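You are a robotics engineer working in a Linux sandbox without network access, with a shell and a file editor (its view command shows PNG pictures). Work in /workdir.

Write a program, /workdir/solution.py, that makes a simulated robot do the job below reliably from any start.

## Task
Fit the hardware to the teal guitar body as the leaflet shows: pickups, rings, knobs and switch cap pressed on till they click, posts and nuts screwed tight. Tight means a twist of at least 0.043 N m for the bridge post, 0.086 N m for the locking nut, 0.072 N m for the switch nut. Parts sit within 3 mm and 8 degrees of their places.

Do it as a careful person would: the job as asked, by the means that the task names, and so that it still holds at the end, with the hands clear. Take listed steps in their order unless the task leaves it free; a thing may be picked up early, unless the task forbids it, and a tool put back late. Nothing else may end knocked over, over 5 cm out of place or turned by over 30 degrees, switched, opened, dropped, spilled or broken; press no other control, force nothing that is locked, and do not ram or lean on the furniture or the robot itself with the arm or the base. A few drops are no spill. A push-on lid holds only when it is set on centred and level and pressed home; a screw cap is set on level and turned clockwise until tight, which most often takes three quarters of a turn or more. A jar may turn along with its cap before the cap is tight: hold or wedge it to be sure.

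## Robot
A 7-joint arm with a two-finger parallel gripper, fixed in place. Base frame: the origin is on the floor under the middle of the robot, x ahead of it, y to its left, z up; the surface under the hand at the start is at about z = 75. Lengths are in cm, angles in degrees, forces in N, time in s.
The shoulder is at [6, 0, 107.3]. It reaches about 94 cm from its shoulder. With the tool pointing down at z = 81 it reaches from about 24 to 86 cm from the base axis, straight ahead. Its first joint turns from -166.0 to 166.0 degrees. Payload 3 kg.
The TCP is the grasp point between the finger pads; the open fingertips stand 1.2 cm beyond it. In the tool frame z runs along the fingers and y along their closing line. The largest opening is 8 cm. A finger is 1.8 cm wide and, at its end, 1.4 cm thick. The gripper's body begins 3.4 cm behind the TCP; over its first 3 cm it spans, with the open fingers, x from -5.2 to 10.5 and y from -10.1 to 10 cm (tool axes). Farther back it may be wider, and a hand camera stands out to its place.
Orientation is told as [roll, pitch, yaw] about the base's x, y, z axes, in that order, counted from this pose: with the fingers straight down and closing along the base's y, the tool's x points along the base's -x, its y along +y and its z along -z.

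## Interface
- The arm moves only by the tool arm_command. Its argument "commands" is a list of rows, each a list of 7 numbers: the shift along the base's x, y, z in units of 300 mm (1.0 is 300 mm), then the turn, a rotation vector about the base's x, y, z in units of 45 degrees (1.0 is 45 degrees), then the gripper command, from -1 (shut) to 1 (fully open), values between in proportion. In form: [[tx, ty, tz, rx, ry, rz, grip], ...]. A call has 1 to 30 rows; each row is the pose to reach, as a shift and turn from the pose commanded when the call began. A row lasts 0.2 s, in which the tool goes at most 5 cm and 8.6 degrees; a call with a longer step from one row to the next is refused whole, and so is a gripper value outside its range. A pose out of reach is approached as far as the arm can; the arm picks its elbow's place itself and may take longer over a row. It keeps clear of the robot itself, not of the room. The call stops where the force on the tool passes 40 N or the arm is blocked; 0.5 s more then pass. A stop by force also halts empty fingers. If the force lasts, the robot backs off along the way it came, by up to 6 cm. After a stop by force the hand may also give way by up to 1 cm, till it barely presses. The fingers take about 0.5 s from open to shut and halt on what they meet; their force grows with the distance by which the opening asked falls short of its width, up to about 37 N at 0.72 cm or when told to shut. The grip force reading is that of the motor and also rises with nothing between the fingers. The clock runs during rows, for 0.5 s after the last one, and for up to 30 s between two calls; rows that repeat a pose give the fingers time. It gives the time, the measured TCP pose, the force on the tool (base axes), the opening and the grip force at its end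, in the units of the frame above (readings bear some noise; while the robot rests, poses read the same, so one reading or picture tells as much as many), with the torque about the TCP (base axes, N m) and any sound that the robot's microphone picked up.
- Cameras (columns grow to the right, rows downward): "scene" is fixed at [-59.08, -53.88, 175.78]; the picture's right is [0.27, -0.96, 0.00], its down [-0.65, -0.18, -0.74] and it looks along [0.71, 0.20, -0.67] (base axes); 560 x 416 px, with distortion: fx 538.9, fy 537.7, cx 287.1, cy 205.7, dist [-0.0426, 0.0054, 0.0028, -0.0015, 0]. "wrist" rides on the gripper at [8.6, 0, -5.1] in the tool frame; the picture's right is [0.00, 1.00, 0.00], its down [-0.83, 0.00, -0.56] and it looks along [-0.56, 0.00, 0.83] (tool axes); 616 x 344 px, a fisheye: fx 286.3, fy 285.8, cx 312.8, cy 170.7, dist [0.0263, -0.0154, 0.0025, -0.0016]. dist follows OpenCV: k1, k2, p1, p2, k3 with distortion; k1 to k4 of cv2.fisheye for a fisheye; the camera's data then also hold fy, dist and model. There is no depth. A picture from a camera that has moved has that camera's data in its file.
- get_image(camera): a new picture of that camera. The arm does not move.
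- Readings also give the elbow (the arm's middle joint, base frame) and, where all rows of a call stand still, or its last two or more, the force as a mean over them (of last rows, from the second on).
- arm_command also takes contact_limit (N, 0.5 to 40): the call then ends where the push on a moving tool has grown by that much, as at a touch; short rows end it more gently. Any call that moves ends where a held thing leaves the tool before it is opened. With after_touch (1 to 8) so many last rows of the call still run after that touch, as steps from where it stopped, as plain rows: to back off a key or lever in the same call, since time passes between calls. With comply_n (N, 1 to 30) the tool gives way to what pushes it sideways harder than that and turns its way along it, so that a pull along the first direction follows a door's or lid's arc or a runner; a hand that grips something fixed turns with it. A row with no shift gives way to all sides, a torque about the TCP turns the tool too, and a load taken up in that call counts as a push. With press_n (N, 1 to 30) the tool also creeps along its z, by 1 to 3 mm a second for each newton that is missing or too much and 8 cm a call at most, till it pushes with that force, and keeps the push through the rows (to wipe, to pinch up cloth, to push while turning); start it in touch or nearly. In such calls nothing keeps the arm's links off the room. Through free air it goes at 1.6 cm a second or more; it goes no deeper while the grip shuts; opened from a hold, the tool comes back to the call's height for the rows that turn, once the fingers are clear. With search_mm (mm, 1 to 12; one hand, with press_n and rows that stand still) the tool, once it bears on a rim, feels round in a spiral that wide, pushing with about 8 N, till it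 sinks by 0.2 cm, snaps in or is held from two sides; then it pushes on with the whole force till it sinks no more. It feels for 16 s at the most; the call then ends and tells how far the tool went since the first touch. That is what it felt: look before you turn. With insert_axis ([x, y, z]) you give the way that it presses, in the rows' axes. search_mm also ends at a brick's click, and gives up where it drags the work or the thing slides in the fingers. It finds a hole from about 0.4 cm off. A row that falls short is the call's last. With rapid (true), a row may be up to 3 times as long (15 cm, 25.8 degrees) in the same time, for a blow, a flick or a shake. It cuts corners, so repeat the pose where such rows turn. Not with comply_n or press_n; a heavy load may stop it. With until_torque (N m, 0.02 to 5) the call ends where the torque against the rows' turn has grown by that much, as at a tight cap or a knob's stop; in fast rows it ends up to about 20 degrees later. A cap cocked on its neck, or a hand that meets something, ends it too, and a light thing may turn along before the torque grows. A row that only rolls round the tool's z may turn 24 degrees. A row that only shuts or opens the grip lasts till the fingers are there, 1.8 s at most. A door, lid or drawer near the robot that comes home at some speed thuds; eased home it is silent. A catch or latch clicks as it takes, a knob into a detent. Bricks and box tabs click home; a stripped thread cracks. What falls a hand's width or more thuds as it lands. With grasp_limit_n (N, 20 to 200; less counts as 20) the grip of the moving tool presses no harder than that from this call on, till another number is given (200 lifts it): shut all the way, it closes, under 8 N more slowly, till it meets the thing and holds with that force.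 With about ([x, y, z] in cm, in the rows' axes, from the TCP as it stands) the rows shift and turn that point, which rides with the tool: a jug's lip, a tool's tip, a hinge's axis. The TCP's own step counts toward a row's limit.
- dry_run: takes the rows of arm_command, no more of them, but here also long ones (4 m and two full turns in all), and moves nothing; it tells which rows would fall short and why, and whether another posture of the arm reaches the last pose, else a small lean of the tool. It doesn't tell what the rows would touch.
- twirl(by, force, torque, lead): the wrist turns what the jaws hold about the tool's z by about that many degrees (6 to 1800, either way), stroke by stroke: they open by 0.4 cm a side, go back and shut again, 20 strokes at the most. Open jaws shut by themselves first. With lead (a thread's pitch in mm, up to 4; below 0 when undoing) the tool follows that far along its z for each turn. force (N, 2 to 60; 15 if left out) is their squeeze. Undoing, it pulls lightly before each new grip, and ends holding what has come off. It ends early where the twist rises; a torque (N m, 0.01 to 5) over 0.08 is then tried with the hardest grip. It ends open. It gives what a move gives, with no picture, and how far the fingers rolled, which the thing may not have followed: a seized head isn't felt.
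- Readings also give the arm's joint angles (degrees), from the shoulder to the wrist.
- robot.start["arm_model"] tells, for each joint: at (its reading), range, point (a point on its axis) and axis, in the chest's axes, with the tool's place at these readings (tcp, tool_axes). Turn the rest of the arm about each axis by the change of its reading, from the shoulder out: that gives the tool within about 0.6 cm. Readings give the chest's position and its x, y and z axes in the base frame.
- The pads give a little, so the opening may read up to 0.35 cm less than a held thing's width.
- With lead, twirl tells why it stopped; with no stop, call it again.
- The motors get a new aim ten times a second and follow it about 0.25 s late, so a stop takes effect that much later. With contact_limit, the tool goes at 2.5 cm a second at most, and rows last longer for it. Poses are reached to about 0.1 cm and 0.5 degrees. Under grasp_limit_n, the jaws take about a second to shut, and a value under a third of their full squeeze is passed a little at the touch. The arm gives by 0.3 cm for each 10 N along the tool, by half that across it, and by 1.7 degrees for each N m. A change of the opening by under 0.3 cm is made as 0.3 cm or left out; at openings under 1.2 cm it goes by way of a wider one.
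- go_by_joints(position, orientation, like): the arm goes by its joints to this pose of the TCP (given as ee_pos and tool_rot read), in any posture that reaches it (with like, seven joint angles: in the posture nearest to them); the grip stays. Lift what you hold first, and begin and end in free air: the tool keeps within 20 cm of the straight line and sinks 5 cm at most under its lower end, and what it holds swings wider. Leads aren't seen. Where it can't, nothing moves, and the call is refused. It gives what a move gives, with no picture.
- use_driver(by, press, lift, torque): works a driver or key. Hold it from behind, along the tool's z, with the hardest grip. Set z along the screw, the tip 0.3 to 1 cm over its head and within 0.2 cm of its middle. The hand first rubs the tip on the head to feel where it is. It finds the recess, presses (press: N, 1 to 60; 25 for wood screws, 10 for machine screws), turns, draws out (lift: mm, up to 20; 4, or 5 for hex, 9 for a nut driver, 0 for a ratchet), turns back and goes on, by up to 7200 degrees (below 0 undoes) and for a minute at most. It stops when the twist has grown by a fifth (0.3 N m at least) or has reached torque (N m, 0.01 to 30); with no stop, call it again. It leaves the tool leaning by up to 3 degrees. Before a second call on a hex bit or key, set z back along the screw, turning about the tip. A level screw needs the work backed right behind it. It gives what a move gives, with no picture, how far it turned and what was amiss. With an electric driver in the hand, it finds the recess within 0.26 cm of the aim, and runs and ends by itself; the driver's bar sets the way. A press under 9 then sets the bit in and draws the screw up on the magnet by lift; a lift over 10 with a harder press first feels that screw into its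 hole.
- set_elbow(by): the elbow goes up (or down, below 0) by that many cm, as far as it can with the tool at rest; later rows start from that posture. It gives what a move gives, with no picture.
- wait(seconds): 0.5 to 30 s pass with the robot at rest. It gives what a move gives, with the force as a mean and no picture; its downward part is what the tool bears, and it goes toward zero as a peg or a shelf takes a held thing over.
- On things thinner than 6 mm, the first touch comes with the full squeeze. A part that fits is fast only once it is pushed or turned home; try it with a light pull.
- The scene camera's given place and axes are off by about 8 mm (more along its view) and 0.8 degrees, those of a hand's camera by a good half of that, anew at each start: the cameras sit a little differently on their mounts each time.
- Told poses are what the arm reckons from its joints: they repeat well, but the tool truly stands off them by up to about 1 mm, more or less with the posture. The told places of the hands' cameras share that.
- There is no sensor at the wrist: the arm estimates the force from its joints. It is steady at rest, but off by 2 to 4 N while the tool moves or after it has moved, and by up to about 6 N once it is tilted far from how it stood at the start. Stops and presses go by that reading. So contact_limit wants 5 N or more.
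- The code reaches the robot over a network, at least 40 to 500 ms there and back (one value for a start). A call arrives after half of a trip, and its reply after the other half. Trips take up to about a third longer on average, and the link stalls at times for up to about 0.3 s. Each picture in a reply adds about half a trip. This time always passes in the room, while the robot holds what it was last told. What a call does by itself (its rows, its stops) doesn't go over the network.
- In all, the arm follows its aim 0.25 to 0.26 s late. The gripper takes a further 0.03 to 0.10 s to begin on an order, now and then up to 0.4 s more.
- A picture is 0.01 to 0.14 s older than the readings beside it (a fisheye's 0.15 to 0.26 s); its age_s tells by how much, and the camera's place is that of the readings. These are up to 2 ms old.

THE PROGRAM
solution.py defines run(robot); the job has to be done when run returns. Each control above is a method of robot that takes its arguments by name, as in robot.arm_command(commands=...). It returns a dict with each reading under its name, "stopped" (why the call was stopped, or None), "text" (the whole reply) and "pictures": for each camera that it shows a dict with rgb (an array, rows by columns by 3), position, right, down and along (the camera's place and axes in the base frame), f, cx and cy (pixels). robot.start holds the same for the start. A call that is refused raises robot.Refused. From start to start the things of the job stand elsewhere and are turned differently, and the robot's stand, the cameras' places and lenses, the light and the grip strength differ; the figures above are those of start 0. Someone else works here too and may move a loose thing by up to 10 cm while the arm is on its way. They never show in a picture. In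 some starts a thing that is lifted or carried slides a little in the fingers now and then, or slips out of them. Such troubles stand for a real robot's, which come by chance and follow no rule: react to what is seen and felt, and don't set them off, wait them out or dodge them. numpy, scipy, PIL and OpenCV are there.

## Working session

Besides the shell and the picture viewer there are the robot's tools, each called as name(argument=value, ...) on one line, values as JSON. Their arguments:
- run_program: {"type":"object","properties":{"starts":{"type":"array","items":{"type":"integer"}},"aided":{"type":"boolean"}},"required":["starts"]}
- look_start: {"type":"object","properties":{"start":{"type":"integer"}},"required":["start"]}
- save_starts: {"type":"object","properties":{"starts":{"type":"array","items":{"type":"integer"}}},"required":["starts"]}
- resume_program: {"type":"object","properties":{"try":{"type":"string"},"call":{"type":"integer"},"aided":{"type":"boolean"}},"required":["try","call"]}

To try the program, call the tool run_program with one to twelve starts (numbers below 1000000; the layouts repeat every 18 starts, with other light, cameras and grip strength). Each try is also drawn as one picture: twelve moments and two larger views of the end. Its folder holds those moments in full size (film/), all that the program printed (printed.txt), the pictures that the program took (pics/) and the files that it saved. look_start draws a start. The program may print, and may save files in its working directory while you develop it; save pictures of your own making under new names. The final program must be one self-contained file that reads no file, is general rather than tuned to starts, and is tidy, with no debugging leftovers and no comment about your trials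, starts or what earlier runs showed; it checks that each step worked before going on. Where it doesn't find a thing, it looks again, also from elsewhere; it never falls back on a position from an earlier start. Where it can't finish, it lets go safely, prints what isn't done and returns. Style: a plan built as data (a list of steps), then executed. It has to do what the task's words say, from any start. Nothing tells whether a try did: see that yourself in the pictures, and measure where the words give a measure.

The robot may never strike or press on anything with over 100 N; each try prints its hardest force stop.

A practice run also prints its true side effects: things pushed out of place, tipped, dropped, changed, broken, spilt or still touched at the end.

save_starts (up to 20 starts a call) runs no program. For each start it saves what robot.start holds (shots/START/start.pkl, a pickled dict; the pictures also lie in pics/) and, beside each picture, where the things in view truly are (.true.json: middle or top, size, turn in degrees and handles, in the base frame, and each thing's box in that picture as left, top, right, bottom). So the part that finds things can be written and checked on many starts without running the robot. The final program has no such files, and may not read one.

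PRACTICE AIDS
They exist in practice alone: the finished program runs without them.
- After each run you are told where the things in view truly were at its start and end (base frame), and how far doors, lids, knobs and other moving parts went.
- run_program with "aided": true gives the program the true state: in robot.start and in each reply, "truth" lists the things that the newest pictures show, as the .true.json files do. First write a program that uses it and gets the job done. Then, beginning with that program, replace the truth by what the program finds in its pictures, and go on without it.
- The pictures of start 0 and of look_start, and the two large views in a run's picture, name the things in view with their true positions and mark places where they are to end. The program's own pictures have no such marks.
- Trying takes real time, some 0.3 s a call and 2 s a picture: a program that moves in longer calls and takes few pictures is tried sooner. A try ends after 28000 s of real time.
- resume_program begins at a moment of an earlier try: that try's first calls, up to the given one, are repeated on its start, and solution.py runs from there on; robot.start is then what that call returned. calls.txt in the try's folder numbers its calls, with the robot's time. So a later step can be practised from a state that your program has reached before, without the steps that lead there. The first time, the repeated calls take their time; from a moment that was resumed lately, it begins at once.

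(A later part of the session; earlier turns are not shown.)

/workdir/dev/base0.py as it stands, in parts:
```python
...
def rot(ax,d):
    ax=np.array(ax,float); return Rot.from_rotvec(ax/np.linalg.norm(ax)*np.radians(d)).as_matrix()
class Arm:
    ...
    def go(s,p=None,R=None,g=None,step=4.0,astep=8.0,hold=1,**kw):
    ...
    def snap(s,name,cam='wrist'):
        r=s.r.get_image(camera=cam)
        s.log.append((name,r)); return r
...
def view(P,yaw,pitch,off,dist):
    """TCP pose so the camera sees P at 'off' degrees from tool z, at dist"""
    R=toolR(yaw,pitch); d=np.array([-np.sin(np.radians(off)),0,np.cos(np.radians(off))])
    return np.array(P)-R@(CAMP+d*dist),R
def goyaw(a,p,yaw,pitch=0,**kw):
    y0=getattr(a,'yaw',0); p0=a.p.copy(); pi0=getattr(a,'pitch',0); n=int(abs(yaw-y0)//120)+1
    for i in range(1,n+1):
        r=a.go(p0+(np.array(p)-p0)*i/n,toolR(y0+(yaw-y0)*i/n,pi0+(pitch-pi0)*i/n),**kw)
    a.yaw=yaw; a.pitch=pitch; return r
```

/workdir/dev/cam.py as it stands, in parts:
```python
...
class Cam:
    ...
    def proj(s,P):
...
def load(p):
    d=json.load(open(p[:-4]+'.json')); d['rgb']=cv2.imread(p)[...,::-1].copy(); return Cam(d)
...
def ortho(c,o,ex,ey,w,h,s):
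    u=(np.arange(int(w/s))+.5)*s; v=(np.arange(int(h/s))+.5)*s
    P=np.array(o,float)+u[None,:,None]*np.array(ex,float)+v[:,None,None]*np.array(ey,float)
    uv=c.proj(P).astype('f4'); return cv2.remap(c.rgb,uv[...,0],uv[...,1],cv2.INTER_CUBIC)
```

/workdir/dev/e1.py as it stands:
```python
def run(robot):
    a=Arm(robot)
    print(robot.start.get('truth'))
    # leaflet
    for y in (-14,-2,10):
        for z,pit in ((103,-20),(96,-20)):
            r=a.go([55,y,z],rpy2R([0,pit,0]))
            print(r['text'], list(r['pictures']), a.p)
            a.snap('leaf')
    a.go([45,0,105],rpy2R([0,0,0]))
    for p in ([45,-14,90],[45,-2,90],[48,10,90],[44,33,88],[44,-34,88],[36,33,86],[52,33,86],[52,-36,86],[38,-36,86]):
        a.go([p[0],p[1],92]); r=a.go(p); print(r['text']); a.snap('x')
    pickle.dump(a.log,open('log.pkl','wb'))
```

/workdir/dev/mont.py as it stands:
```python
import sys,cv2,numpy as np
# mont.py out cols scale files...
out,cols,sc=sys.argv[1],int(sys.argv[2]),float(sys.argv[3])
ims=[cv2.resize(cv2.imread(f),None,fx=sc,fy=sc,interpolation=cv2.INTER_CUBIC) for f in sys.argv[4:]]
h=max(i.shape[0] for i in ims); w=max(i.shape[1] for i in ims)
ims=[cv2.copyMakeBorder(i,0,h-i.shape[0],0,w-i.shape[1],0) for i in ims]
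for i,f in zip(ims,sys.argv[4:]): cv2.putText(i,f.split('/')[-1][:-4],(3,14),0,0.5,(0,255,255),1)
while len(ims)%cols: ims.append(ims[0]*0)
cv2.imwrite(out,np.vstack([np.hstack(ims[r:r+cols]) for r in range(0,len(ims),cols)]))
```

run_program(starts=[7])

```text
start 7: the program ran to its end; ended at 132 s after 63 calls; force stops 0; side effects: none; picture: runs/005_start7/film.png
truly, at the start (base frame, cm): teal guitar body middle [52.6, 12.5, 78.2], turned -90.0 degrees; tailpiece middle [63.8, -26.1, 76.7], turned -91.0 degrees; bridge middle [68.2, -16.8, 76.8], turned -177.0 degrees; switch plate middle [44.2, 48.1, 77.2], turned -86.0 degrees; bridge post middle [51.8, -15.0, 77.1], turned 75.0 degrees; bridge post middle [40.4, -16.8, 75.7], turned -50.0 degrees; locking nut middle [38.6, -29.5, 75.6], turned 113.0 degrees; locking nut middle [44.7, -12.9, 76.7], turned 179.0 degrees; chrome pickup middle [68.0, 40.4, 77.1], turned 144.0 degrees; black pickup middle [62.8, 54.7, 76.7], turned 96.0 degrees; pickup ring middle [52.9, 40.0, 76.5], turned -86.0 degrees; pickup ring middle [52.3, 48.3, 76.5], turned -86.0 degrees; switch nut middle [39.2, 49.0, 76.5], turned -22.0 degrees; switch cap middle [40.3, 40.2, 76.7], turned 49.0 degrees; control knob middle [58.8, -13.2, 76.8], turned -133.0 degrees; control knob middle [50.1, -24.5, 76.8], turned 83.0 degrees
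truly, at the end (base frame, cm): teal guitar body middle [52.6, 12.5, 78.2], turned -90.0 degrees; tailpiece middle [63.8, -26.1, 76.7], turned -91.0 degrees; bridge middle [68.2, -16.8, 76.8], turned -177.0 degrees; switch plate middle [44.2, 48.1, 77.2], turned -86.0 degrees; bridge post middle [51.8, -15.0, 77.1], turned 75.0 degrees; bridge post middle [40.4, -16.8, 75.7], turned -50.0 degrees; locking nut middle [38.6, -29.5, 75.6], turned 113.0 degrees; locking nut middle [44.7, -12.9, 76.7], turned 179.0 degrees; chrome pickup middle [68.0, 40.4, 77.1], turned 144.0 degrees; black pickup middle [62.8, 54.7, 76.7], turned 96.0 degrees; pickup ring middle [52.9, 40.0, 76.5], turned -86.0 degrees; pickup ring middle [52.3, 48.3, 76.5], turned -86.0 degrees; switch nut middle [39.2, 49.0, 76.5], turned -22.0 degrees; switch cap middle [40.3, 40.2, 76.7], turned 49.0 degrees; control knob middle [58.8, -13.2, 76.8], turned -133.0 degrees; control knob middle [50.1, -24.5, 76.8], turned 83.0 degrees
101.3] [-0.1, 19.9, -60.1] [7.6, -5.5, 0.6, 133.5, 21.1, 61.5, 56.5]
[49.4 14.6 93.5] -60 0 [49.42, 14.55, 93.49] [-0.2, 0.0, -59.9] [10.3, -2.7, 8.2, 144.4, 0.6, 38.4, 77.9]
[ 51.2  13.5 101.3] 60 20 [51.15, 13.54, 101.35] [-0.1, 20.1, 60.0] [13.2, -0.3, 8.1, 125.9, -13.2, 70.9, -32.6]
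[49.4 10.4 93.5] 60 0 [49.45, 10.38, 93.46] [-0.2, 0.3, 60.2] [10.3, -4.4, 3.3, 146.6, -0.1, 37.9, -46.6]
[ 50.2  13.6 101.3] 110 20 [50.21, 13.55, 101.31] [0.0, 20.3, 110.0] [14.6, -9.4, 8.5, 138.9, -23.6, 53.9, -72.4]
[51.4 10.2 93.5] 110 0 [51.38, 10.2, 93.43] [-0.1, 0.3, 110.1] [12.7, -1.6, 0.1, 143.3, -0.5, 38.2, -97.0]
[48.4  2.5 84.7] 0 0 [48.43, 2.51, 84.78] [0.0, 0.1, 0.1] [9.7, 6.0, -6.0, 151.6, 1.7, 22.4, 2.1]
[43.8  3.9 84.6] 80 0 [43.86, 3.92, 84.6] [-0.2, 0.1, 79.8] [6.1, 0.8, -0.1, 159.9, -0.4, 19.1, -73.5]
[43.8  1.1 84.6] -80 0 [43.83, 1.08, 84.62] [0.0, -0.1, -80.0] [5.5, 0.6, -3.9, 160.1, -0.2, 19.4, 81.9]
[53.4  6.5 84.7] 0 0 [53.4, 6.53, 84.75] [-0.1, 0.0, 0.0] [2.2, 12.5, 5.3, 141.6, -2.8, 26.0, 9.9]
[48.8  7.9 84.6] 80 0 [48.83, 7.89, 84.65] [-0.1, 0.0, 80.0] [-7.6, 7.8, 17.0, 149.8, -6.0, 22.8, -65.2]
[48.8  5.1 84.6] -80 0 [48.87, 5.12, 84.6] [0.0, 0.0, -79.9] [8.7, 7.1, -1.8, 150.5, 0.5, 22.4, 86.3]
[61.4  6.5 84.7] 0 0 [61.45, 6.55, 84.72] [-0.1, 0.2, -0.3] [-2.4, 22.4, 8.9, 125.4, -6.4, 32.8, 11.6]
[56.8  7.9 84.6] 80 0 [56.83, 7.87, 84.65] [-0.2, 0.0, 80.1] [-16.0, 18.5, 23.4, 134.4, -15.1, 29.3, -60.6]
[56.8  5.1 84.6] -80 0 [56.84, 5.11, 84.64] [0.0, -0.1, -80.1] [10.3, 16.5, -4.3, 135.3, 2.5, 28.3, 84.1]
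[57.4 15.5 84.7] 0 0 [57.48, 15.5, 84.71] [0.2, 0.0, 0.0] [5.4, 19.9, 10.9, 129.9, -7.0, 30.6, 21.7]
[52.8 16.9 84.6] 80 0 [52.85, 16.95, 84.64] [-0.1, -0.1, 79.9] [-7.1, 16.7, 25.3, 137.5, -15.0, 28.1, -49.3]
[52.8 14.1 84.6] -80 0 [52.87, 14.14, 84.65] [0.0, -0.1, -80.0] [18.0, 13.9, -1.2, 139.5, 0.5, 26.6, 96.4]
[57.4 24.5 84.7] 0 0 [57.45, 24.52, 84.75] [-0.1, -0.2, 0.0] [10.0, 24.4, 15.2, 123.0, -11.5, 33.8, 33.4]
[52.8 25.9 84.6] 80 0 [52.88, 25.94, 84.63] [-0.2, 0.0, 80.0] [-2.5, 22.7, 30.1, 129.6, -21.6, 32.1, -35.9]
[52.8 23.1 84.6] -80 0 [52.85, 23.1, 84.66] [0.0, 0.2, -80.0] [24.5, 17.8, 1.6, 133.1, -0.7, 29.0, 106.6]
[66.4 27.5 84.7] 0 0 [66.48, 27.51, 84.74] [0.0, 0.0, -0.1] [10.7, 37.6, 15.3, 100.3, -13.4, 44.0, 32.8]
[61.8 28.9 84.6] 80 0 [61.84, 28.92, 84.67] [0.2, -0.2, 80.0] [-2.5, 36.4, 31.6, 108.5, -26.9, 42.7, -35.6]
[61.8 26.1 84.6] -80 0 [61.79, 26.1, 84.64] [0.1, 0.1, -80.0] [22.9, 29.6, 2.2, 112.7, -1.6, 37.5, 106.1]
```

```bash
cd /workdir; ls runs/005_start7/pics/*.png | wc -l; python3 dev/mont.py pics/m.png 4 0.7 $(ls runs/005_start7/pics/*wrist.png | tail -n +2)
```

```text
30
```

View /workdir/pics/m.png

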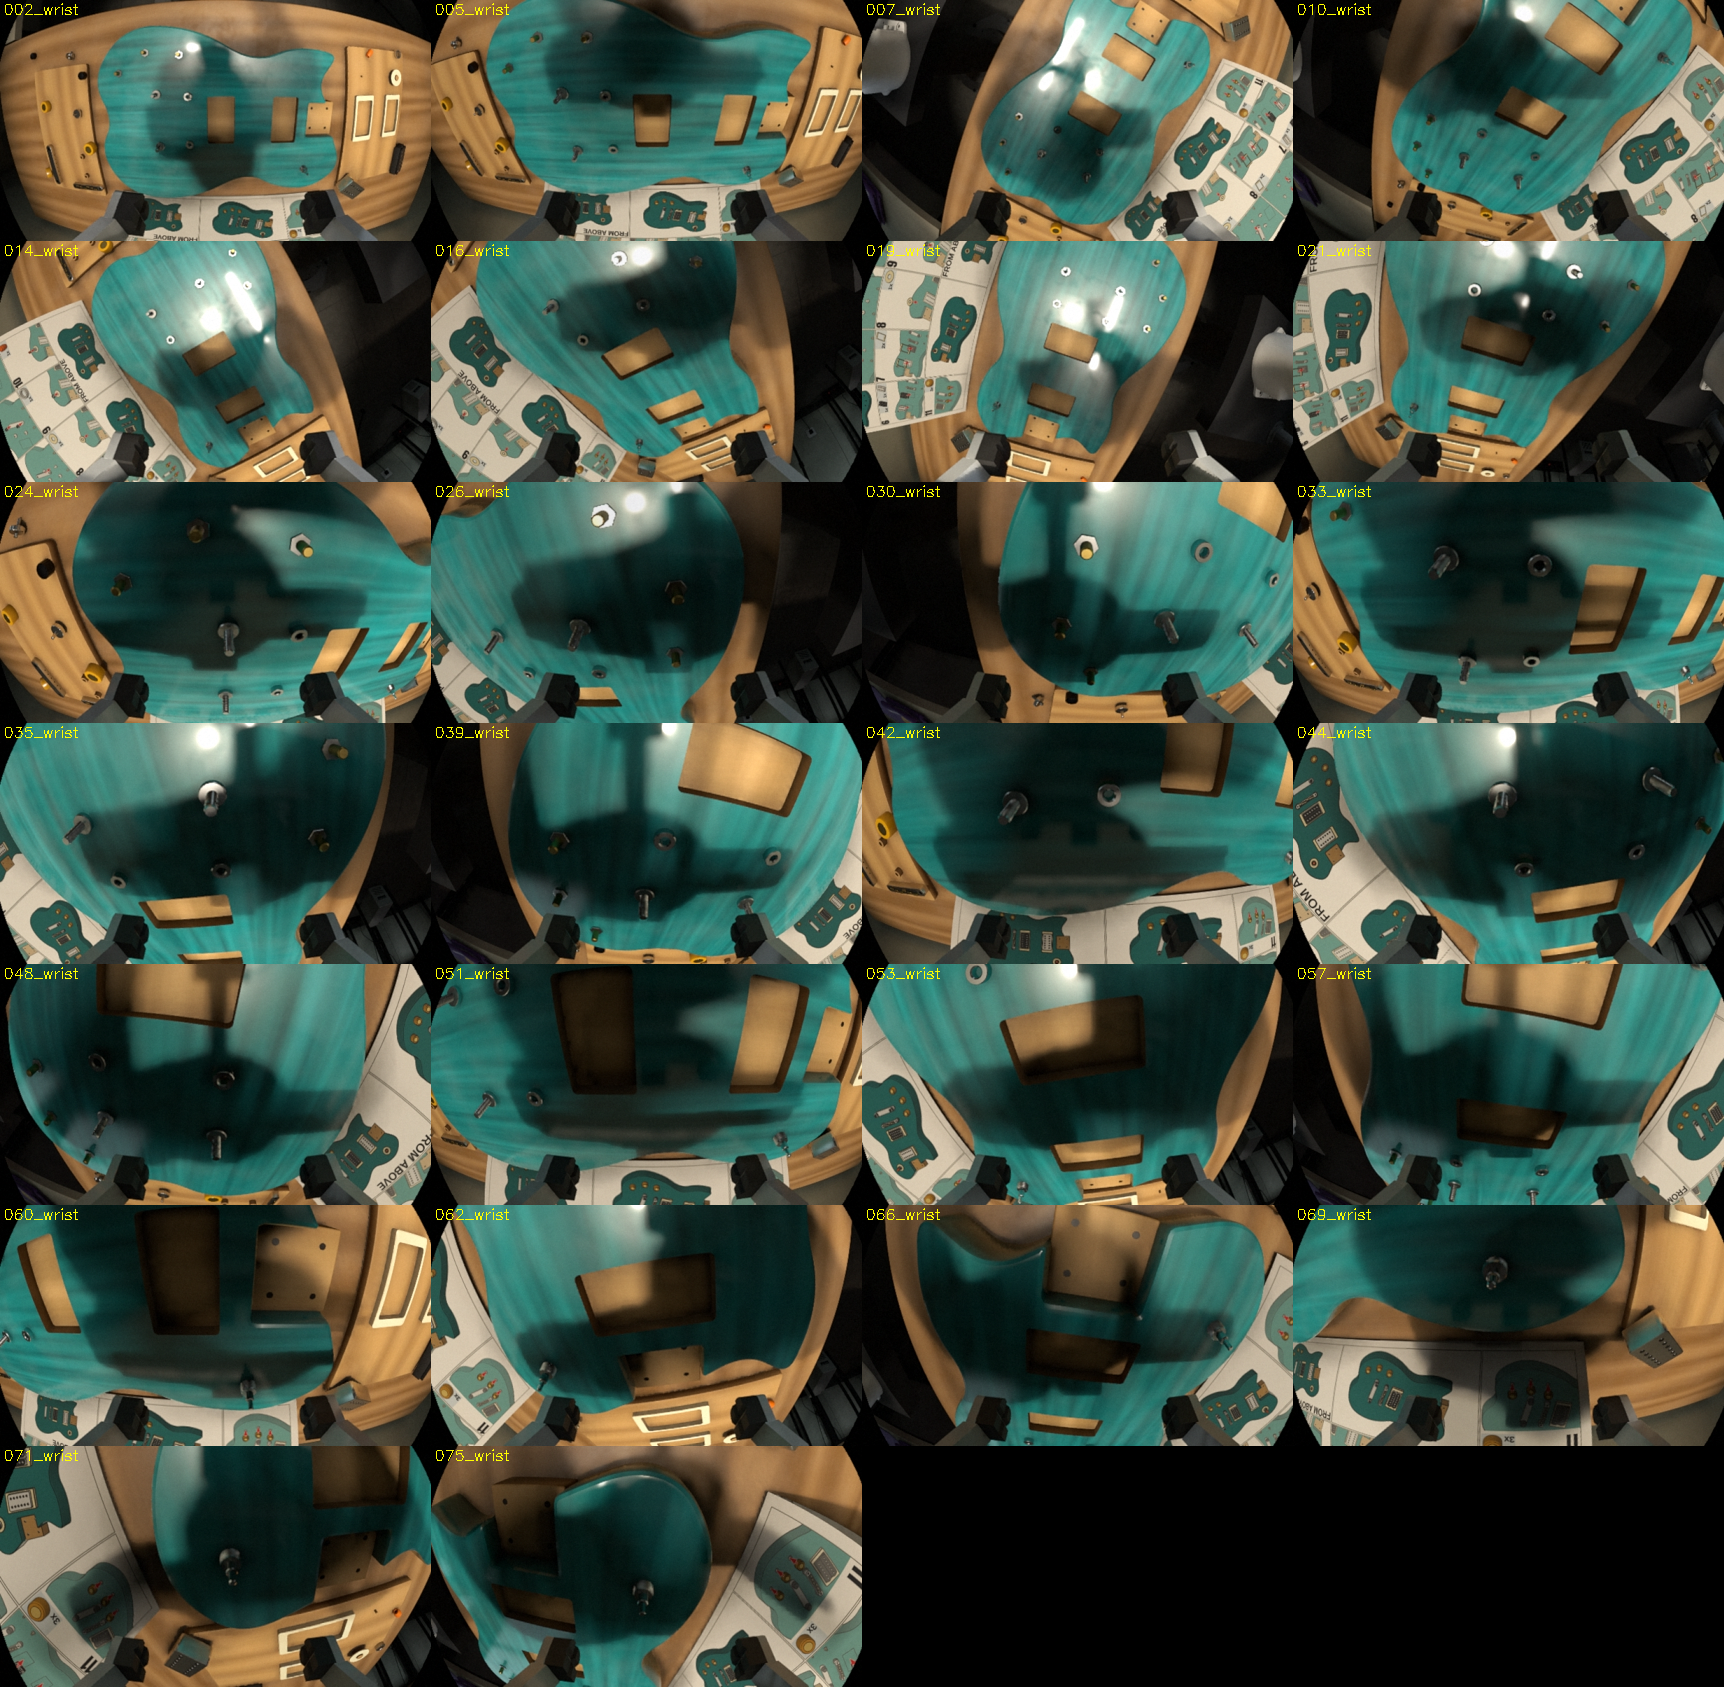

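```bash
cd /workdir; cat > dev/cal1.py <<'EOF'
import sys,glob,copy; sys.path.insert(0,'dev')
from cam import *
from scipy.optimize import least_squares
from scipy.spatial.transform import Rotation as Rot
fs=sorted(glob.glob('runs/005_start7/pics/*wrist.png'))[1:]
cams=[load(f) for f in fs]
def corr(c,x):
    d=copy.copy(c); d.pos=c.pos+x[:3]@c.M; d.M=Rot.from_rotvec(x[3:6]*0.01).as_matrix()@c.M
    if len(x)>6: d.f=c.f*(1+x[6]*.01); d.c=c.c+x[7:9]
    return d
def rect(cx,cy,w,l):
    P=[];N=[]
    for s in (-1,1):
        for t in np.linspace(-1,1,14): P.append([cx+s*w/2,cy+t*(l/2-.6),0]);N.append([s,0,0])
        for t in np.linspace(-1,1,8): P.append([cx+t*(w/2-.6),cy+s*l/2,0]);N.append([0,s,0])
    return np.array(P),np.array(N,float)
def model(b,g):
    P,N=zip(rect(g[0],0,g[2],g[3]),rect(g[1],g[6],g[4],g[5])); P=np.vstack(P);N=np.vstack(N)
    R=Rot.from_euler('z',b[3],degrees=True).as_matrix(); return P@R.T+b[:3],N@R.T
def samp(im,uv): uv=uv.astype('f4'); return cv2.remap(im,uv[...,0],uv[...,1],cv2.INTER_LINEAR)
def edges(c,P,N,w,gam):
    uv=c.proj(P); T=np.cross(N,[0,0,1]); t=c.proj(P+.05*T)-uv; t/=np.linalg.norm(t,axis=1,keepdims=True)
    n=np.stack([-t[:,1],t[:,0]],1); n*=np.sign(((c.proj(P+.05*N)-uv)*n).sum(1))[:,None]
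    ok=(uv[:,0]>40)&(uv[:,0]<576)&(uv[:,1]>8)&(uv[:,1]<255)
    s=np.arange(-w-3,w+3.01,.5); im=(c.rgb.astype('f4')/255)**gam
    pr=np.mean([samp(im,uv[:,None]+n[:,None]*s[None,:,None]+t[:,None]*k) for k in (-2,-1,0,1,2)],0)
    q=pr**(1/gam); te=(q[...,1]+q[...,2]-2*q[...,0])/(q.sum(-1)+.05)
    sc=te[:,8:]-te[:,:-8]; j=sc.argmax(1)+4; ok&=sc.max(1)>.35
    e=np.zeros(len(P))
    for i in np.where(ok)[0]:
        k=j[i]
        for _ in range(2):
            if k<6 or k>len(s)-7: ok[i]=False;break
            a=pr[i,k-6:k-4].mean(0); b=pr[i,k+5:k+7].mean(0); al=(pr[i,k-4:k+5]-a)@(b-a)/((b-a)@(b-a))
            e[i]=s[k]+(4.5-al.sum())*.5; k=int(round((e[i]-s[0])*2))
    return ok,uv+n*e[:,None],n
def run(gam,intr):
    x=np.zeros(9 if intr else 6); b=np.array([52.6,12.5,79.5,90.]); g=np.array([1.,10.7,4,7.2,4,7.2,0])
    for w in (14,8,4,3,3):
        P,N=model(b,g); E=[edges(corr(c,x),P,N,w,gam) for c in cams]
        def res(v,split=False):
            P,N=model(v[:4],np.r_[1.,v[4:9],0]); r=[((corr(c,v[9:]).proj(P[ok])-q[ok])*n[ok]).sum(1) for c,(ok,q,n) in zip(cams,E)]
            return r if split else np.concatenate(r)
        o=least_squares(res,np.r_[b,g[1:6],x],loss='cauchy',f_scale=w/8); b=o.x[:4];g[1:6]=o.x[4:9];x=o.x[9:]
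    r=res(o.x); print(gam,'n',len(r),'med',np.median(abs(r)).round(3),b.round(3),g.round(3),x.round(3))
    print([round(float(np.median(abs(k))),2) for k in res(o.x,True) if len(k)])
    return b,g,x
if __name__=='__main__':
    run(2.2,False); run(1,True); b,g,x=run(1,False); np.savez('dev/cal7.npz',b=b,g=g,x=x)
EOF
python3 dev/cal1.py
```

```text
2.2 n 1250 med 0.177 [52.747 11.349 79.276 90.043] [ 1.    10.801  4.092  7.296  4.1    7.306  0.   ] [-0.253 -0.481  0.81   0.423  0.223  0.111]
[0.2, 0.15, 0.41, 0.29, 0.17, 0.17, 0.16, 0.14, 0.26, 0.2, 0.07, 0.19, 0.11, 1.59, 0.17, 0.15, 0.28, 0.08, 0.17, 0.17, 0.17, 0.27, 0.22, 0.35]
1 n 1254 med 0.17 [52.747 11.35  79.193 90.047] [ 1.    10.798  4.086  7.291  4.089  7.304  0.   ] [-0.255 -0.541  0.865  0.529  0.138  0.108 -0.037  0.152 -0.245]
[0.18, 0.12, 0.35, 0.19, 0.11, 0.16, 0.12, 0.11, 0.26, 0.06, 0.07, 0.07, 0.19, 1.84, 0.17, 0.09, 0.29, 0.13, 0.23, 0.23, 0.21, 0.2, 0.45, 0.35]
1 n 1254 med 0.166 [52.746 11.35  79.191 90.045] [ 1.    10.797  4.085  7.29   4.089  7.304  0.   ] [-0.256 -0.542  0.862  0.617  0.181  0.102]
[0.18, 0.12, 0.36, 0.2, 0.1, 0.15, 0.12, 0.11, 0.27, 0.06, 0.07, 0.08, 0.19, 1.84, 0.17, 0.1, 0.29, 0.13, 0.25, 0.2, 0.21, 0.21, 0.45, 0.28]
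```

```bash
cd /workdir; cat > dev/crop.py <<'EOF'
from cam import *
def closeup(c,P,half=1.6,n=200,gain=True):
    P=np.array(P,float); d=P-c.pos; d/=np.linalg.norm(d); ex=np.cross(d,[0,0,1.]); ex/=np.linalg.norm(ex); ey=np.cross(d,ex)
    im=ortho(c,P-half*(ex+ey),ex,ey,2*half+1e-6,2*half+1e-6,2*half/n).astype('f4')
    if gain: im=255*np.clip(im/np.percentile(im,99.5),0,1)**.75
    im=im.astype('u1'); cv2.putText(im,'%d %.0f'%(np.degrees(np.arccos(-d[2])),np.linalg.norm(P-c.pos)),(2,12),0,.4,(255,255,0),1); return im
def seen(c,P,maxd=16):
    uv=c.proj(P); return 30<uv[0]<590 and 15<uv[1]<260 and np.linalg.norm(c.pos-P)<maxd
def grid(rows,path):
    n=max(map(len,rows)); z=rows[0][0]*0
    cv2.imwrite(path,np.vstack([np.hstack(r+[z]*(n-len(r))) for r in rows])[...,::-1])
EOF
cat > dev/fx.py <<'EOF'
from cal1 import *
from crop import *
d=np.load('dev/cal7.npz'); b=d['b']; C=[corr(c,d['x']) for c in cams]
R=Rot.from_euler('z',b[3],degrees=True).as_matrix()
ims=[]
for c in C:
    s=.03; im=ortho(c,b[:3]+R@[-21,15,0],R[:,0],-R[:,1],42,30,s).astype('f4')
    u=(np.arange(im.shape[1])+.5)*s; v=(np.arange(im.shape[0])+.5)*s
    P=b[:3]+R@[-21,15,0]+u[None,:,None]*R[:,0]-v[:,None,None]*R[:,1]; uv=c.proj(P)
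    im[(uv[...,0]<40)|(uv[...,0]>576)|(uv[...,1]<2)|(uv[...,1]>250)]=np.nan; ims.append(im.astype('f2'))
m=np.nanmedian(np.array(ims),0).astype('f4'); m=np.nan_to_num(m); m=(255*np.clip(m/200,0,1)**.7).astype('u1')
for k in range(-20,21,2):
    cv2.putText(m,str(k),(int((k+21)/s)-8,12),0,.4,(255,255,0)); cv2.line(m,(int((k+21)/s),14),(int((k+21)/s),24),(255,255,0))
cv2.imwrite('pics/m.png',m[...,::-1])
EOF
python3 dev/fx.py 2>/dev/null
```

```text
(no output)
```

View /workdir/pics/m.png

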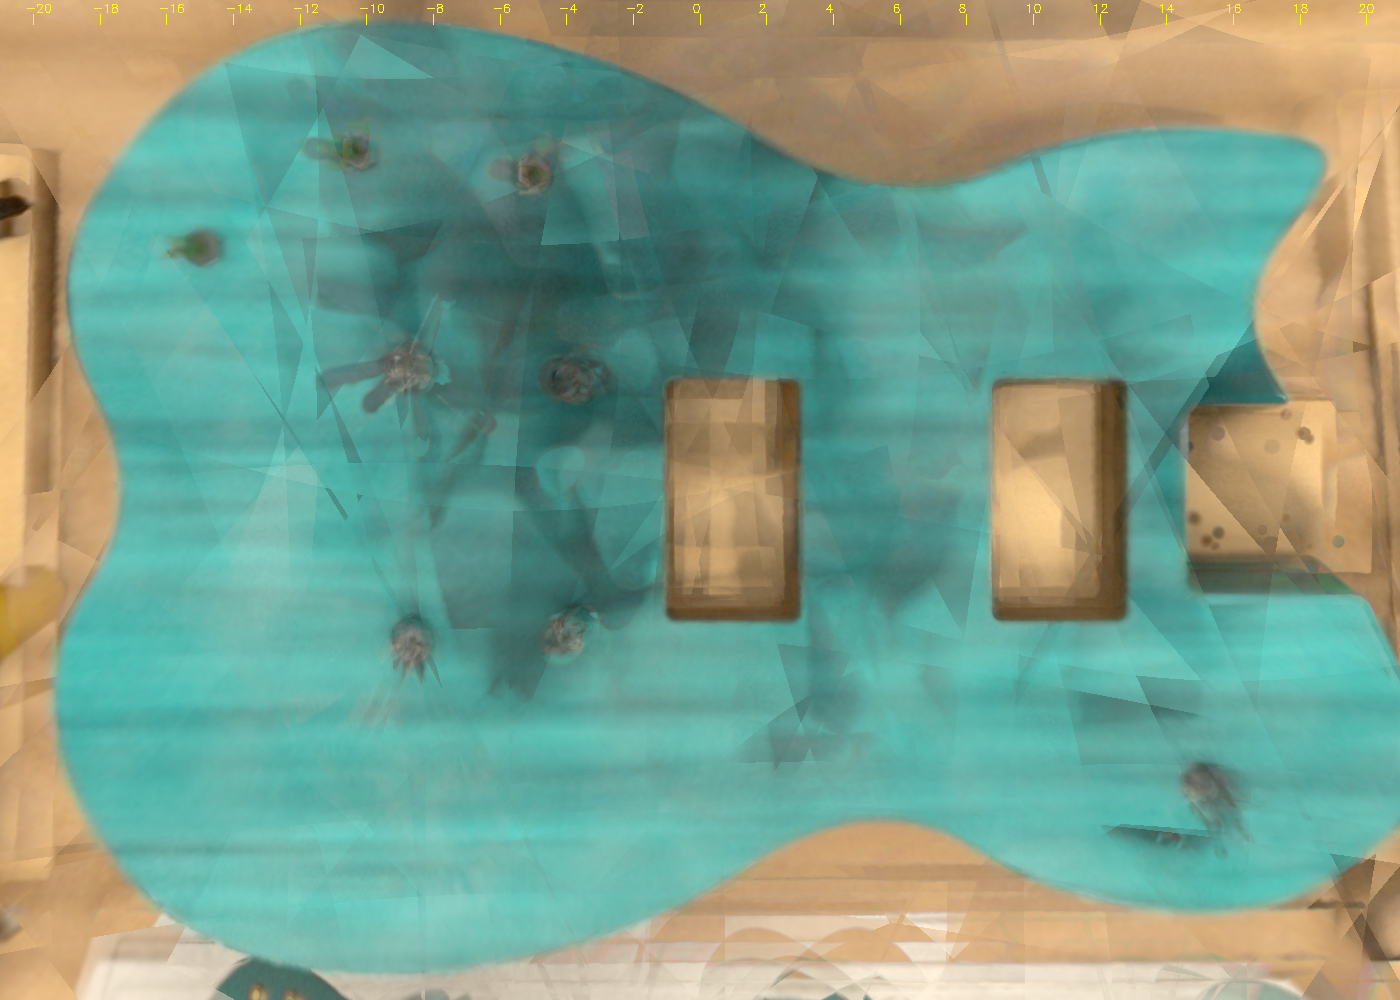

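```bash
cd /workdir; cat > dev/fx2.py <<'EOF'
from cal1 import *
from crop import *
d=np.load('dev/cal7.npz'); b=d['b']; C=[corr(c,d['x']) for c in cams]
R=Rot.from_euler('z',b[3],degrees=True).as_matrix()
rows=[]
for p in [(-5,9.8,.6),(-8.75,3.9,.9),(-3.8,3.6,.3),(-3.95,-3.95,.3),(15.2,-8.6,1.)]:
    P=b[:3]+R@p
    cs=sorted([c for c in C if seen(c,P,20)],key=lambda c:np.linalg.norm(c.pos-P))[:7]
    rows.append([closeup(c,P,1.5,220) for c in cs])
grid(rows,'pics/m.png')
EOF
python3 dev/fx2.py
```

```text
(no output)
```

View /workdir/pics/m.png

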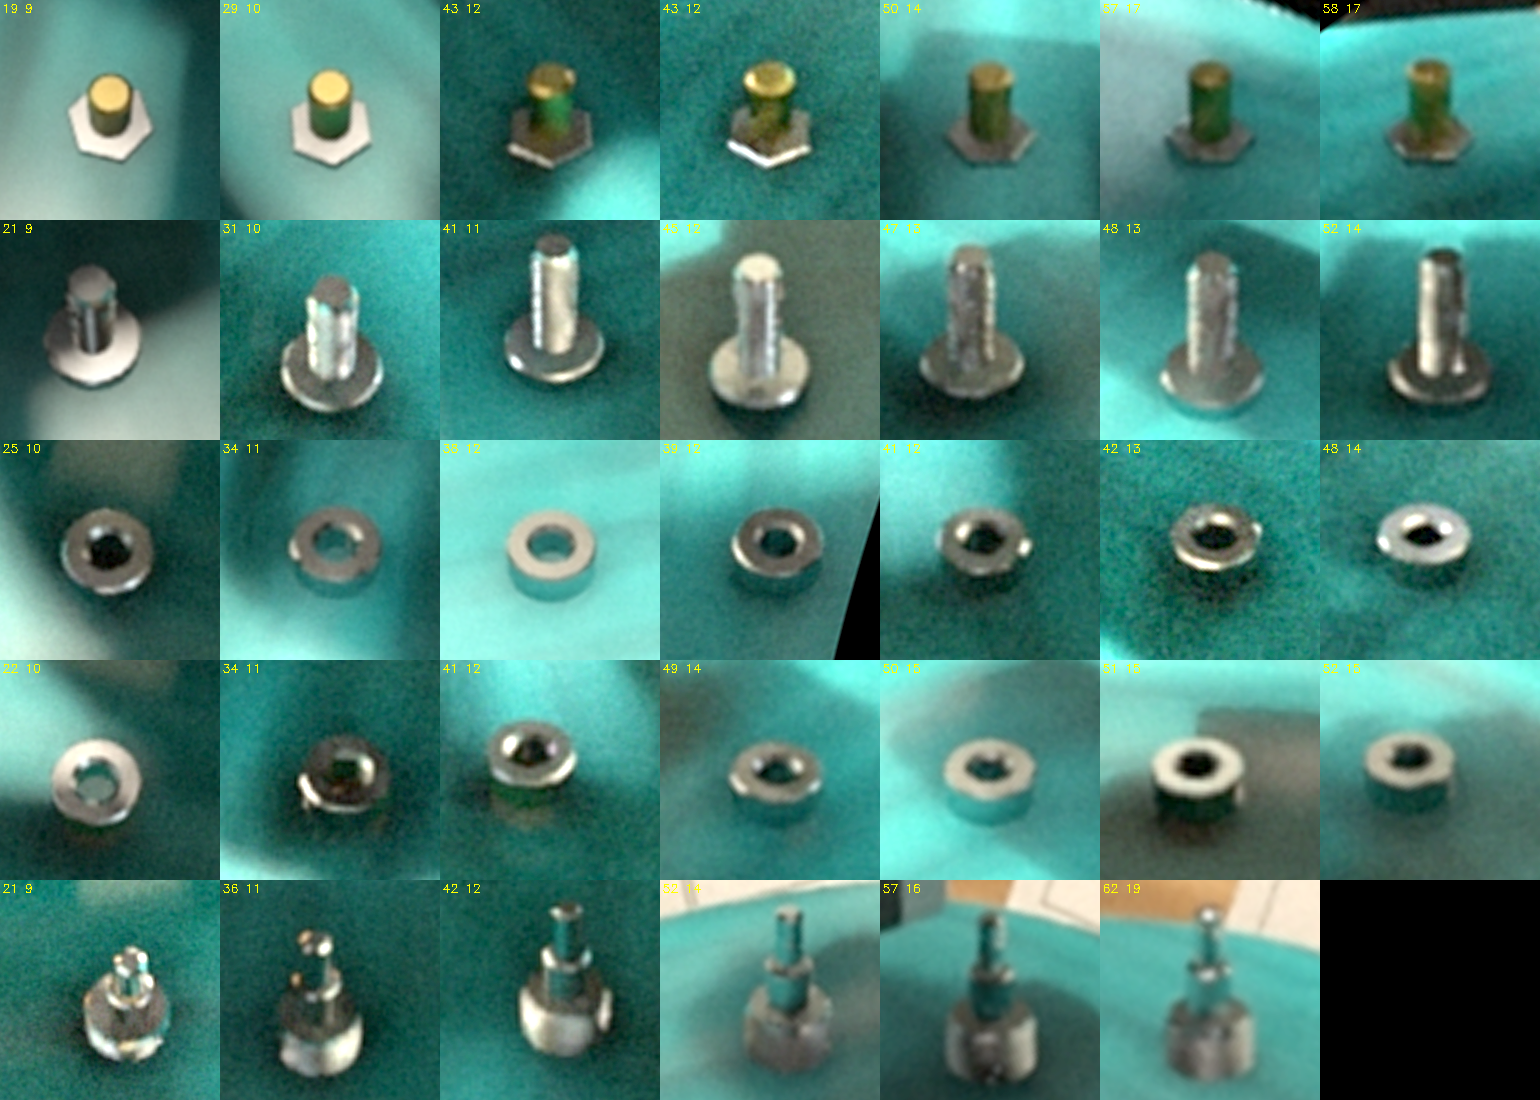

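```bash
cd /workdir; cat > dev/e4.py <<'EOF'
def run(robot):
    a=Arm(robot); T=robot.start['truth']
    body=[t for t in T if 'body' in t['name']][0]; by=body['yaw']+180
    Rb=rot([0,0,1],by); B=np.array([*body['centre'][:2],79.4])+Rb@[-1.15,-.15,0]; f=by-90
    def look(P,yaw,pitch,off,dist,tag=''):
        p,R=view(P,yaw,pitch,off,dist); r=goyaw(a,p,yaw,pitch,hold=2); a.snap((tag,P,yaw,pitch,off,dist))
    for yaw,pitch,off,d in ((0,0,30,22),(-80,0,30,16),(-80,35,34,17),(0,35,34,16),(90,35,34,17),(90,0,30,16),(0,-15,20,16)):
        look(B+Rb@[5.9,0,0],f+yaw,pitch,off,d,'cal')
    P=B+Rb@[5.9,0,0]
    goyaw(a,P+[0,0,4],f,0,g=-1,hold=4); a.snap('shut')
    r=a.go(P+[0,0,0],step=.25,contact_limit=5); print(r['text'])
    for i in range(3):
        r=robot.wait(seconds=.5); print(r['ee_pos'],r['ft_force'])
        r=a.go(a.p-[0,0,.15],hold=3); print(r['ee_pos'],r['ft_force'],a.p)
    a.go(P+[0,0,10],g=1)
    done=[]
    for t in sorted(T,key=lambda t:(np.array(t['centre'])@Rb[:,0])):
        if t is body: continue
        if t['name'] in done and t['tilt']==0: continue
        if t['tilt']==0: done.append(t['name'])
        P=np.array(t['centre']); az=np.degrees(np.arctan2(P[1],P[0]))
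        big=max(t['size'])>4
        for yaw,pitch,off,d in ((0,20,22,13.5 if big else 12),(-70,0,38,13.5),(70,0,38,13.5)):
            look(P,az+yaw,pitch,off,d,t['name'])
    pickle.dump((a.log,T),open('log.pkl','wb'))
EOF
cat dev/base0.py dev/e4.py > solution.py
```

```text
(no output)
```

run_program(starts=[4,13], aided=true)

```text
start 4: the program ran to its end; ended at 208 s after 115 calls; force stops 1, the hardest at 40 N; side effects: none; picture: runs/006_start4/film.png
truly, at the start (base frame, cm): teal guitar body middle [52.6, 7.5, 78.2], turned -90.0 degrees; tailpiece middle [50.5, -35.1, 76.6], turned 4.0 degrees; bridge middle [53.9, -18.9, 76.8], turned -120.0 degrees; switch plate middle [44.0, 45.9, 77.2], turned -96.0 degrees; bridge post middle [38.7, -22.4, 76.0], turned -2.0 degrees; bridge post middle [39.0, -29.2, 76.0], turned 58.0 degrees; locking nut middle [45.8, -32.9, 76.7], turned 87.0 degrees; locking nut middle [70.7, -22.4, 75.6], turned 51.0 degrees; chrome pickup middle [61.2, 33.9, 77.2], turned 25.0 degrees; black pickup middle [57.7, 47.0, 77.2], turned -147.0 degrees; pickup ring middle [51.2, 36.4, 76.5], turned -96.0 degrees; pickup ring middle [45.5, 46.6, 76.5], turned 102.0 degrees; switch nut middle [36.2, 46.0, 75.4], turned 88.0 degrees; switch cap middle [41.1, 32.9, 75.5], turned -88.0 degrees; control knob middle [61.9, -22.8, 76.8], turned 11.0 degrees; control knob middle [57.1, -35.5, 76.2], turned 4.0 degrees
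truly, at the end (base frame, cm): teal guitar body middle [52.8, 8.7, 78.2], turned -91.0 degrees; tailpiece middle [50.5, -35.1, 76.6], turned 4.0 degrees; bridge middle [53.9, -18.9, 76.8], turned -120.0 degrees; switch plate middle [44.0, 45.9, 77.2], turned -96.0 degrees; bridge post middle [38.7, -22.4, 76.0], turned -2.0 degrees; bridge post middle [39.0, -29.2, 76.0], turned 58.0 degrees; locking nut middle [45.8, -32.9, 76.7], turned 87.0 degrees; locking nut middle [70.7, -22.4, 75.6], turned 51.0 degrees; chrome pickup middle [61.2, 33.9, 77.2], turned 25.0 degrees; black pickup middle [57.7, 47.0, 77.2], turned -147.0 degrees; pickup ring middle [51.2, 36.4, 76.5], turned -96.0 degrees; pickup ring middle [45.5, 46.6, 76.5], turned 102.0 degrees; switch nut middle [36.2, 46.0, 75.4], turned 88.0 degrees; switch cap middle [41.1, 32.9, 75.5], turned -88.0 degrees; control knob middle [61.9, -22.8, 76.8], turned 11.0 degrees; control knob middle [57.1, -35.5, 76.2], turned 4.0 degrees
stopped stopped in row 14: the force on the tool changed by as much as was asked; the commanded pose now lies on the row's line, as far along as the tool got
t: 28.4
ee_pos: [52.67, 12.22, 80.37]
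tool_rot: [0.2, 0.1, 0.0]
ft_force: [-1.0, -0.6, 0.9]
torque: [0.08, -0.08, -0.01]
grip_width: 0.0
grip_force: 32.7
joint angles: [19.7, 19.8, -4.4, 140.0, 4.8, 20.4, 11.0]
elbow: [23.62, 5.59, 134.19]
joints allow a turn about the tool's z of: [150.0, -270.0]
chest position: [-0.0, 0.0, 107.31]
chest axes: [[1.0, 0.0, 0.0], [0.0, 1.0, 0.0], [0.0, 0.0, 1.0]]
stopped in row 14: the force on the tool changed by as much as was asked; the commanded pose now lies on the row's line, as far along as the tool got
[52.68, 12.22, 80.38] [-1.0, -0.4, 0.8]
[52.68, 12.22, 80.37] [-1.6, -0.6, 3.2] [52.67 12.22 80.22]
[52.68, 12.22, 80.37] [-1.4, -0.5, 3.1]
[52.68, 12.22, 80.37] [-3.0, -1.0, 8.1] [52.67 12.22 80.07]
[52.68, 12.22, 80.37] [-3.2, -1.0, 8.1]
[52.68, 12.22, 80.37] [-3.9, -1.2, 10.6] [52.67 12.22 79.92]
stopped stopped in row 13: the force on the tool passed its limit at 40 N (the readings are from after the stop); the commanded pose is now the measured one

start 13: the program ran to its end; ended at 182 s after 108 calls; force stops 2, the hardest at 40 N; side effects: none; picture: runs/006_start13/film.png
truly, at the start (base frame, cm): teal guitar body middle [52.6, 17.5, 78.2], turned -90.0 degrees; tailpiece middle [61.0, -21.4, 76.7], turned -90.0 degrees; bridge middle [67.9, -5.0, 75.6], turned 92.0 degrees; switch plate middle [47.8, 57.3, 77.2], turned -97.0 degrees; bridge post middle [49.1, -6.9, 75.9], turned 28.0 degrees; bridge post middle [37.0, -20.5, 75.7], turned -130.0 degrees; locking nut middle [48.8, -25.3, 75.6], turned -153.0 degrees; locking nut middle [56.9, -6.7, 75.6], turned -5.0 degrees; chrome pickup middle [66.3, 46.8, 77.2], turned -43.0 degrees; black pickup middle [67.1, 59.6, 77.0], turned 57.0 degrees; pickup ring middle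 [55.4, 45.3, 76.5], turned -164.0 degrees; pickup ring middle [54.1, 58.1, 76.5], turned 160.0 degrees; switch nut middle [45.7, 42.4, 75.4], turned 68.0 degrees; switch cap middle [49.4, 49.9, 76.7], turned -75.0 degrees; control knob middle [53.3, -11.6, 76.8], turned -68.0 degrees; control knob middle [40.7, -7.9, 76.8], turned 44.0 degrees
truly, at the end (base frame, cm): teal guitar body middle [52.4, 17.9, 78.2], turned -89.0 degrees; tailpiece middle [61.0, -21.4, 76.7], turned -90.0 degrees; bridge middle [68.0, -4.8, 75.6], turned -35.0 degrees; switch plate middle [47.8, 57.3, 77.2], turned -97.0 degrees; bridge post middle [49.1, -6.9, 75.9], turned 28.0 degrees; bridge post middle [37.0, -20.5, 75.7], turned -130.0 degrees; locking nut middle [48.8, -25.3, 75.6], turned -153.0 degrees; locking nut middle [56.9, -6.7, 75.6], turned -5.0 degrees; chrome pickup middle [66.3, 46.8, 77.2], turned -43.0 degrees; black pickup middle [67.1, 59.6, 77.0], turned 57.0 degrees; pickup ring middle [55.4, 45.3, 76.5], turned -164.0 degrees; pickup ring middle [54.1, 58.1, 76.5], turned 160.0 degrees; switch nut middle [39.3, 41.4, 75.4], turned 76.0 degrees; switch cap middle [49.4, 49.9, 76.7], turned -75.0 degrees; control knob middle [53.3, -11.6, 76.8], turned -68.0 degrees; control knob middle [40.7, -7.9, 76.8], turned 44.0 degrees
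stopped stopped in row 14: the force on the tool changed by as much as was asked; the commanded pose now lies on the row's line, as far along as the tool got
t: 27.1
ee_pos: [52.75, 22.28, 80.42]
tool_rot: [0.0, -0.2, 0.0]
ft_force: [0.0, -0.8, -1.2]
torque: [0.13, 0.05, -0.06]
grip_width: 0.0
grip_force: 23.5
joint angles: [-0.2, 25.7, 23.0, 132.3, -23.4, 25.4, 42.1]
elbow: [26.59, 3.2, 132.53]
joints allow a turn about the tool's z of: [130.0, -280.0]
chest position: [0.02, -0.01, 107.28]
chest axes: [[1.0, 0.0, 0.0], [0.0, 1.0, 0.0], [0.0, 0.0, 1.0]]
stopped in row 14: the force on the tool changed by as much as was asked; the commanded pose now lies on the row's line, as far along as the tool got
[52.74, 22.27, 80.42] [-0.3, -0.8, -1.1]
[52.75, 22.27, 80.42] [-0.7, -1.1, 1.4] [52.75 22.28 80.27]
[52.75, 22.27, 80.42] [-0.6, -1.0, 1.6]
[52.75, 22.27, 80.42] [-2.5, -2.0, 6.5] [52.75 22.28 80.12]
[52.75, 22.27, 80.42] [-2.4, -2.0, 6.3]
[52.75, 22.27, 80.42] [-3.2, -2.2, 9.0] [52.75 22.28 79.97]
stopped stopped in row 9: the force on the tool passed its limit at 40 N (the readings are from after the stop); the commanded pose is now the measured one
stopped stopped in row 10: the force on the tool passed its limit at 40 N (the readings are from after the stop); the commanded pose is now the measured one
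```

```bash
cd /workdir; ls runs; cat runs/*_start13/printed.txt
```

```text
002_start3
003_start8
004_start8
005_start7
006_start13
006_start4
stopped stopped in row 14: the force on the tool changed by as much as was asked; the commanded pose now lies on the row's line, as far along as the tool got
t: 27.1
ee_pos: [52.75, 22.28, 80.42]
tool_rot: [0.0, -0.2, 0.0]
ft_force: [0.0, -0.8, -1.2]
torque: [0.13, 0.05, -0.06]
grip_width: 0.0
grip_force: 23.5
joint angles: [-0.2, 25.7, 23.0, 132.3, -23.4, 25.4, 42.1]
elbow: [26.59, 3.2, 132.53]
joints allow a turn about the tool's z of: [130.0, -280.0]
chest position: [0.02, -0.01, 107.28]
chest axes: [[1.0, 0.0, 0.0], [0.0, 1.0, 0.0], [0.0, 0.0, 1.0]]
stopped in row 14: the force on the tool changed by as much as was asked; the commanded pose now lies on the row's line, as far along as the tool got
[52.74, 22.27, 80.42] [-0.3, -0.8, -1.1]
[52.75, 22.27, 80.42] [-0.7, -1.1, 1.4] [52.75 22.28 80.27]
[52.75, 22.27, 80.42] [-0.6, -1.0, 1.6]
[52.75, 22.27, 80.42] [-2.5, -2.0, 6.5] [52.75 22.28 80.12]
[52.75, 22.27, 80.42] [-2.4, -2.0, 6.3]
[52.75, 22.27, 80.42] [-3.2, -2.2, 9.0] [52.75 22.28 79.97]
stopped stopped in row 9: the force on the tool passed its limit at 40 N (the readings are from after the stop); the commanded pose is now the measured one
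stopped stopped in row 10: the force on the tool passed its limit at 40 N (the readings are from after the stop); the commanded pose is now the measured one
```

```bash
cd /workdir; cat > dev/cal2.py <<'EOF'
from cal1 import *
import pickle
def calib(cams,b):
    x=np.zeros(6); g=np.array([1.,10.8,4.09,7.3,4.09,7.3,0])
    for w in (20,14,8,4,3,3):
        P,N=model(b,g); E=[edges(corr(c,x),P,N,w,1) for c in cams]
        def res(v):
            P,N=model(v[:4],g); return np.concatenate([((corr(c,v[4:]).proj(P[ok])-q[ok])*n[ok]).sum(1) for c,(ok,q,n) in zip(cams,E)])
        o=least_squares(res,np.r_[b,x],loss='cauchy',f_scale=w/8); b=o.x[:4];x=o.x[4:]
    r=res(o.x); print('n',len(r),np.median(abs(r)).round(3),b.round(3),x.round(3)); return b,x
def getrun(d):
    log,T=pickle.load(open(d+'/log.pkl','rb'))
    body=[t for t in T if 'body' in t['name']][0]; by=body['yaw']+180
    B=np.array([*body['centre'][:2],79.2])+Rot.from_euler('z',by,degrees=True).apply([-1.15,-.15,0])
    b,x=calib([Cam(r['pictures']['wrist']) for n,r in log if n[0]=='cal'],np.r_[B,by])
    return [(n,corr(Cam(r['pictures']['wrist']),x)) for n,r in log],b,x,T
EOF
cat > dev/pt.py <<'EOF'
from cal2 import *
from crop import *
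small=[];big=[]
for d in ('runs/006_start4','runs/006_start13'):
    L,b,x,T=getrun(d)
    L=[l for l in L if l[0][0] not in('cal','s')]
    for i in range(0,len(L),3):
        nm=L[i][0][0]; isbig=nm in('tailpiece','bridge') or 'pickup' in nm
        (big if isbig else small).append([closeup(c,n[1],5 if isbig else (2 if 'knob' in nm or 'plate' in nm else 1.5),300 if isbig else 170) for n,c in L[i:i+3]])
def pack(r,k): return [sum(r[i:i+k],[]) for i in range(0,len(r),k)]
grid(pack(small,3),'pics/m.png'); grid(pack(big,2),'pics/m2.png')
EOF
python3 dev/pt.py
```

```text
n 511 0.151 [52.488  6.499 79.152 90.13 ] [ 0.122  0.079 -0.171  0.289 -0.168  0.361]
n 546 0.199 [52.561 16.318 79.204 89.868] [-0.115 -0.43  -0.238  0.905  0.09   0.462]
```

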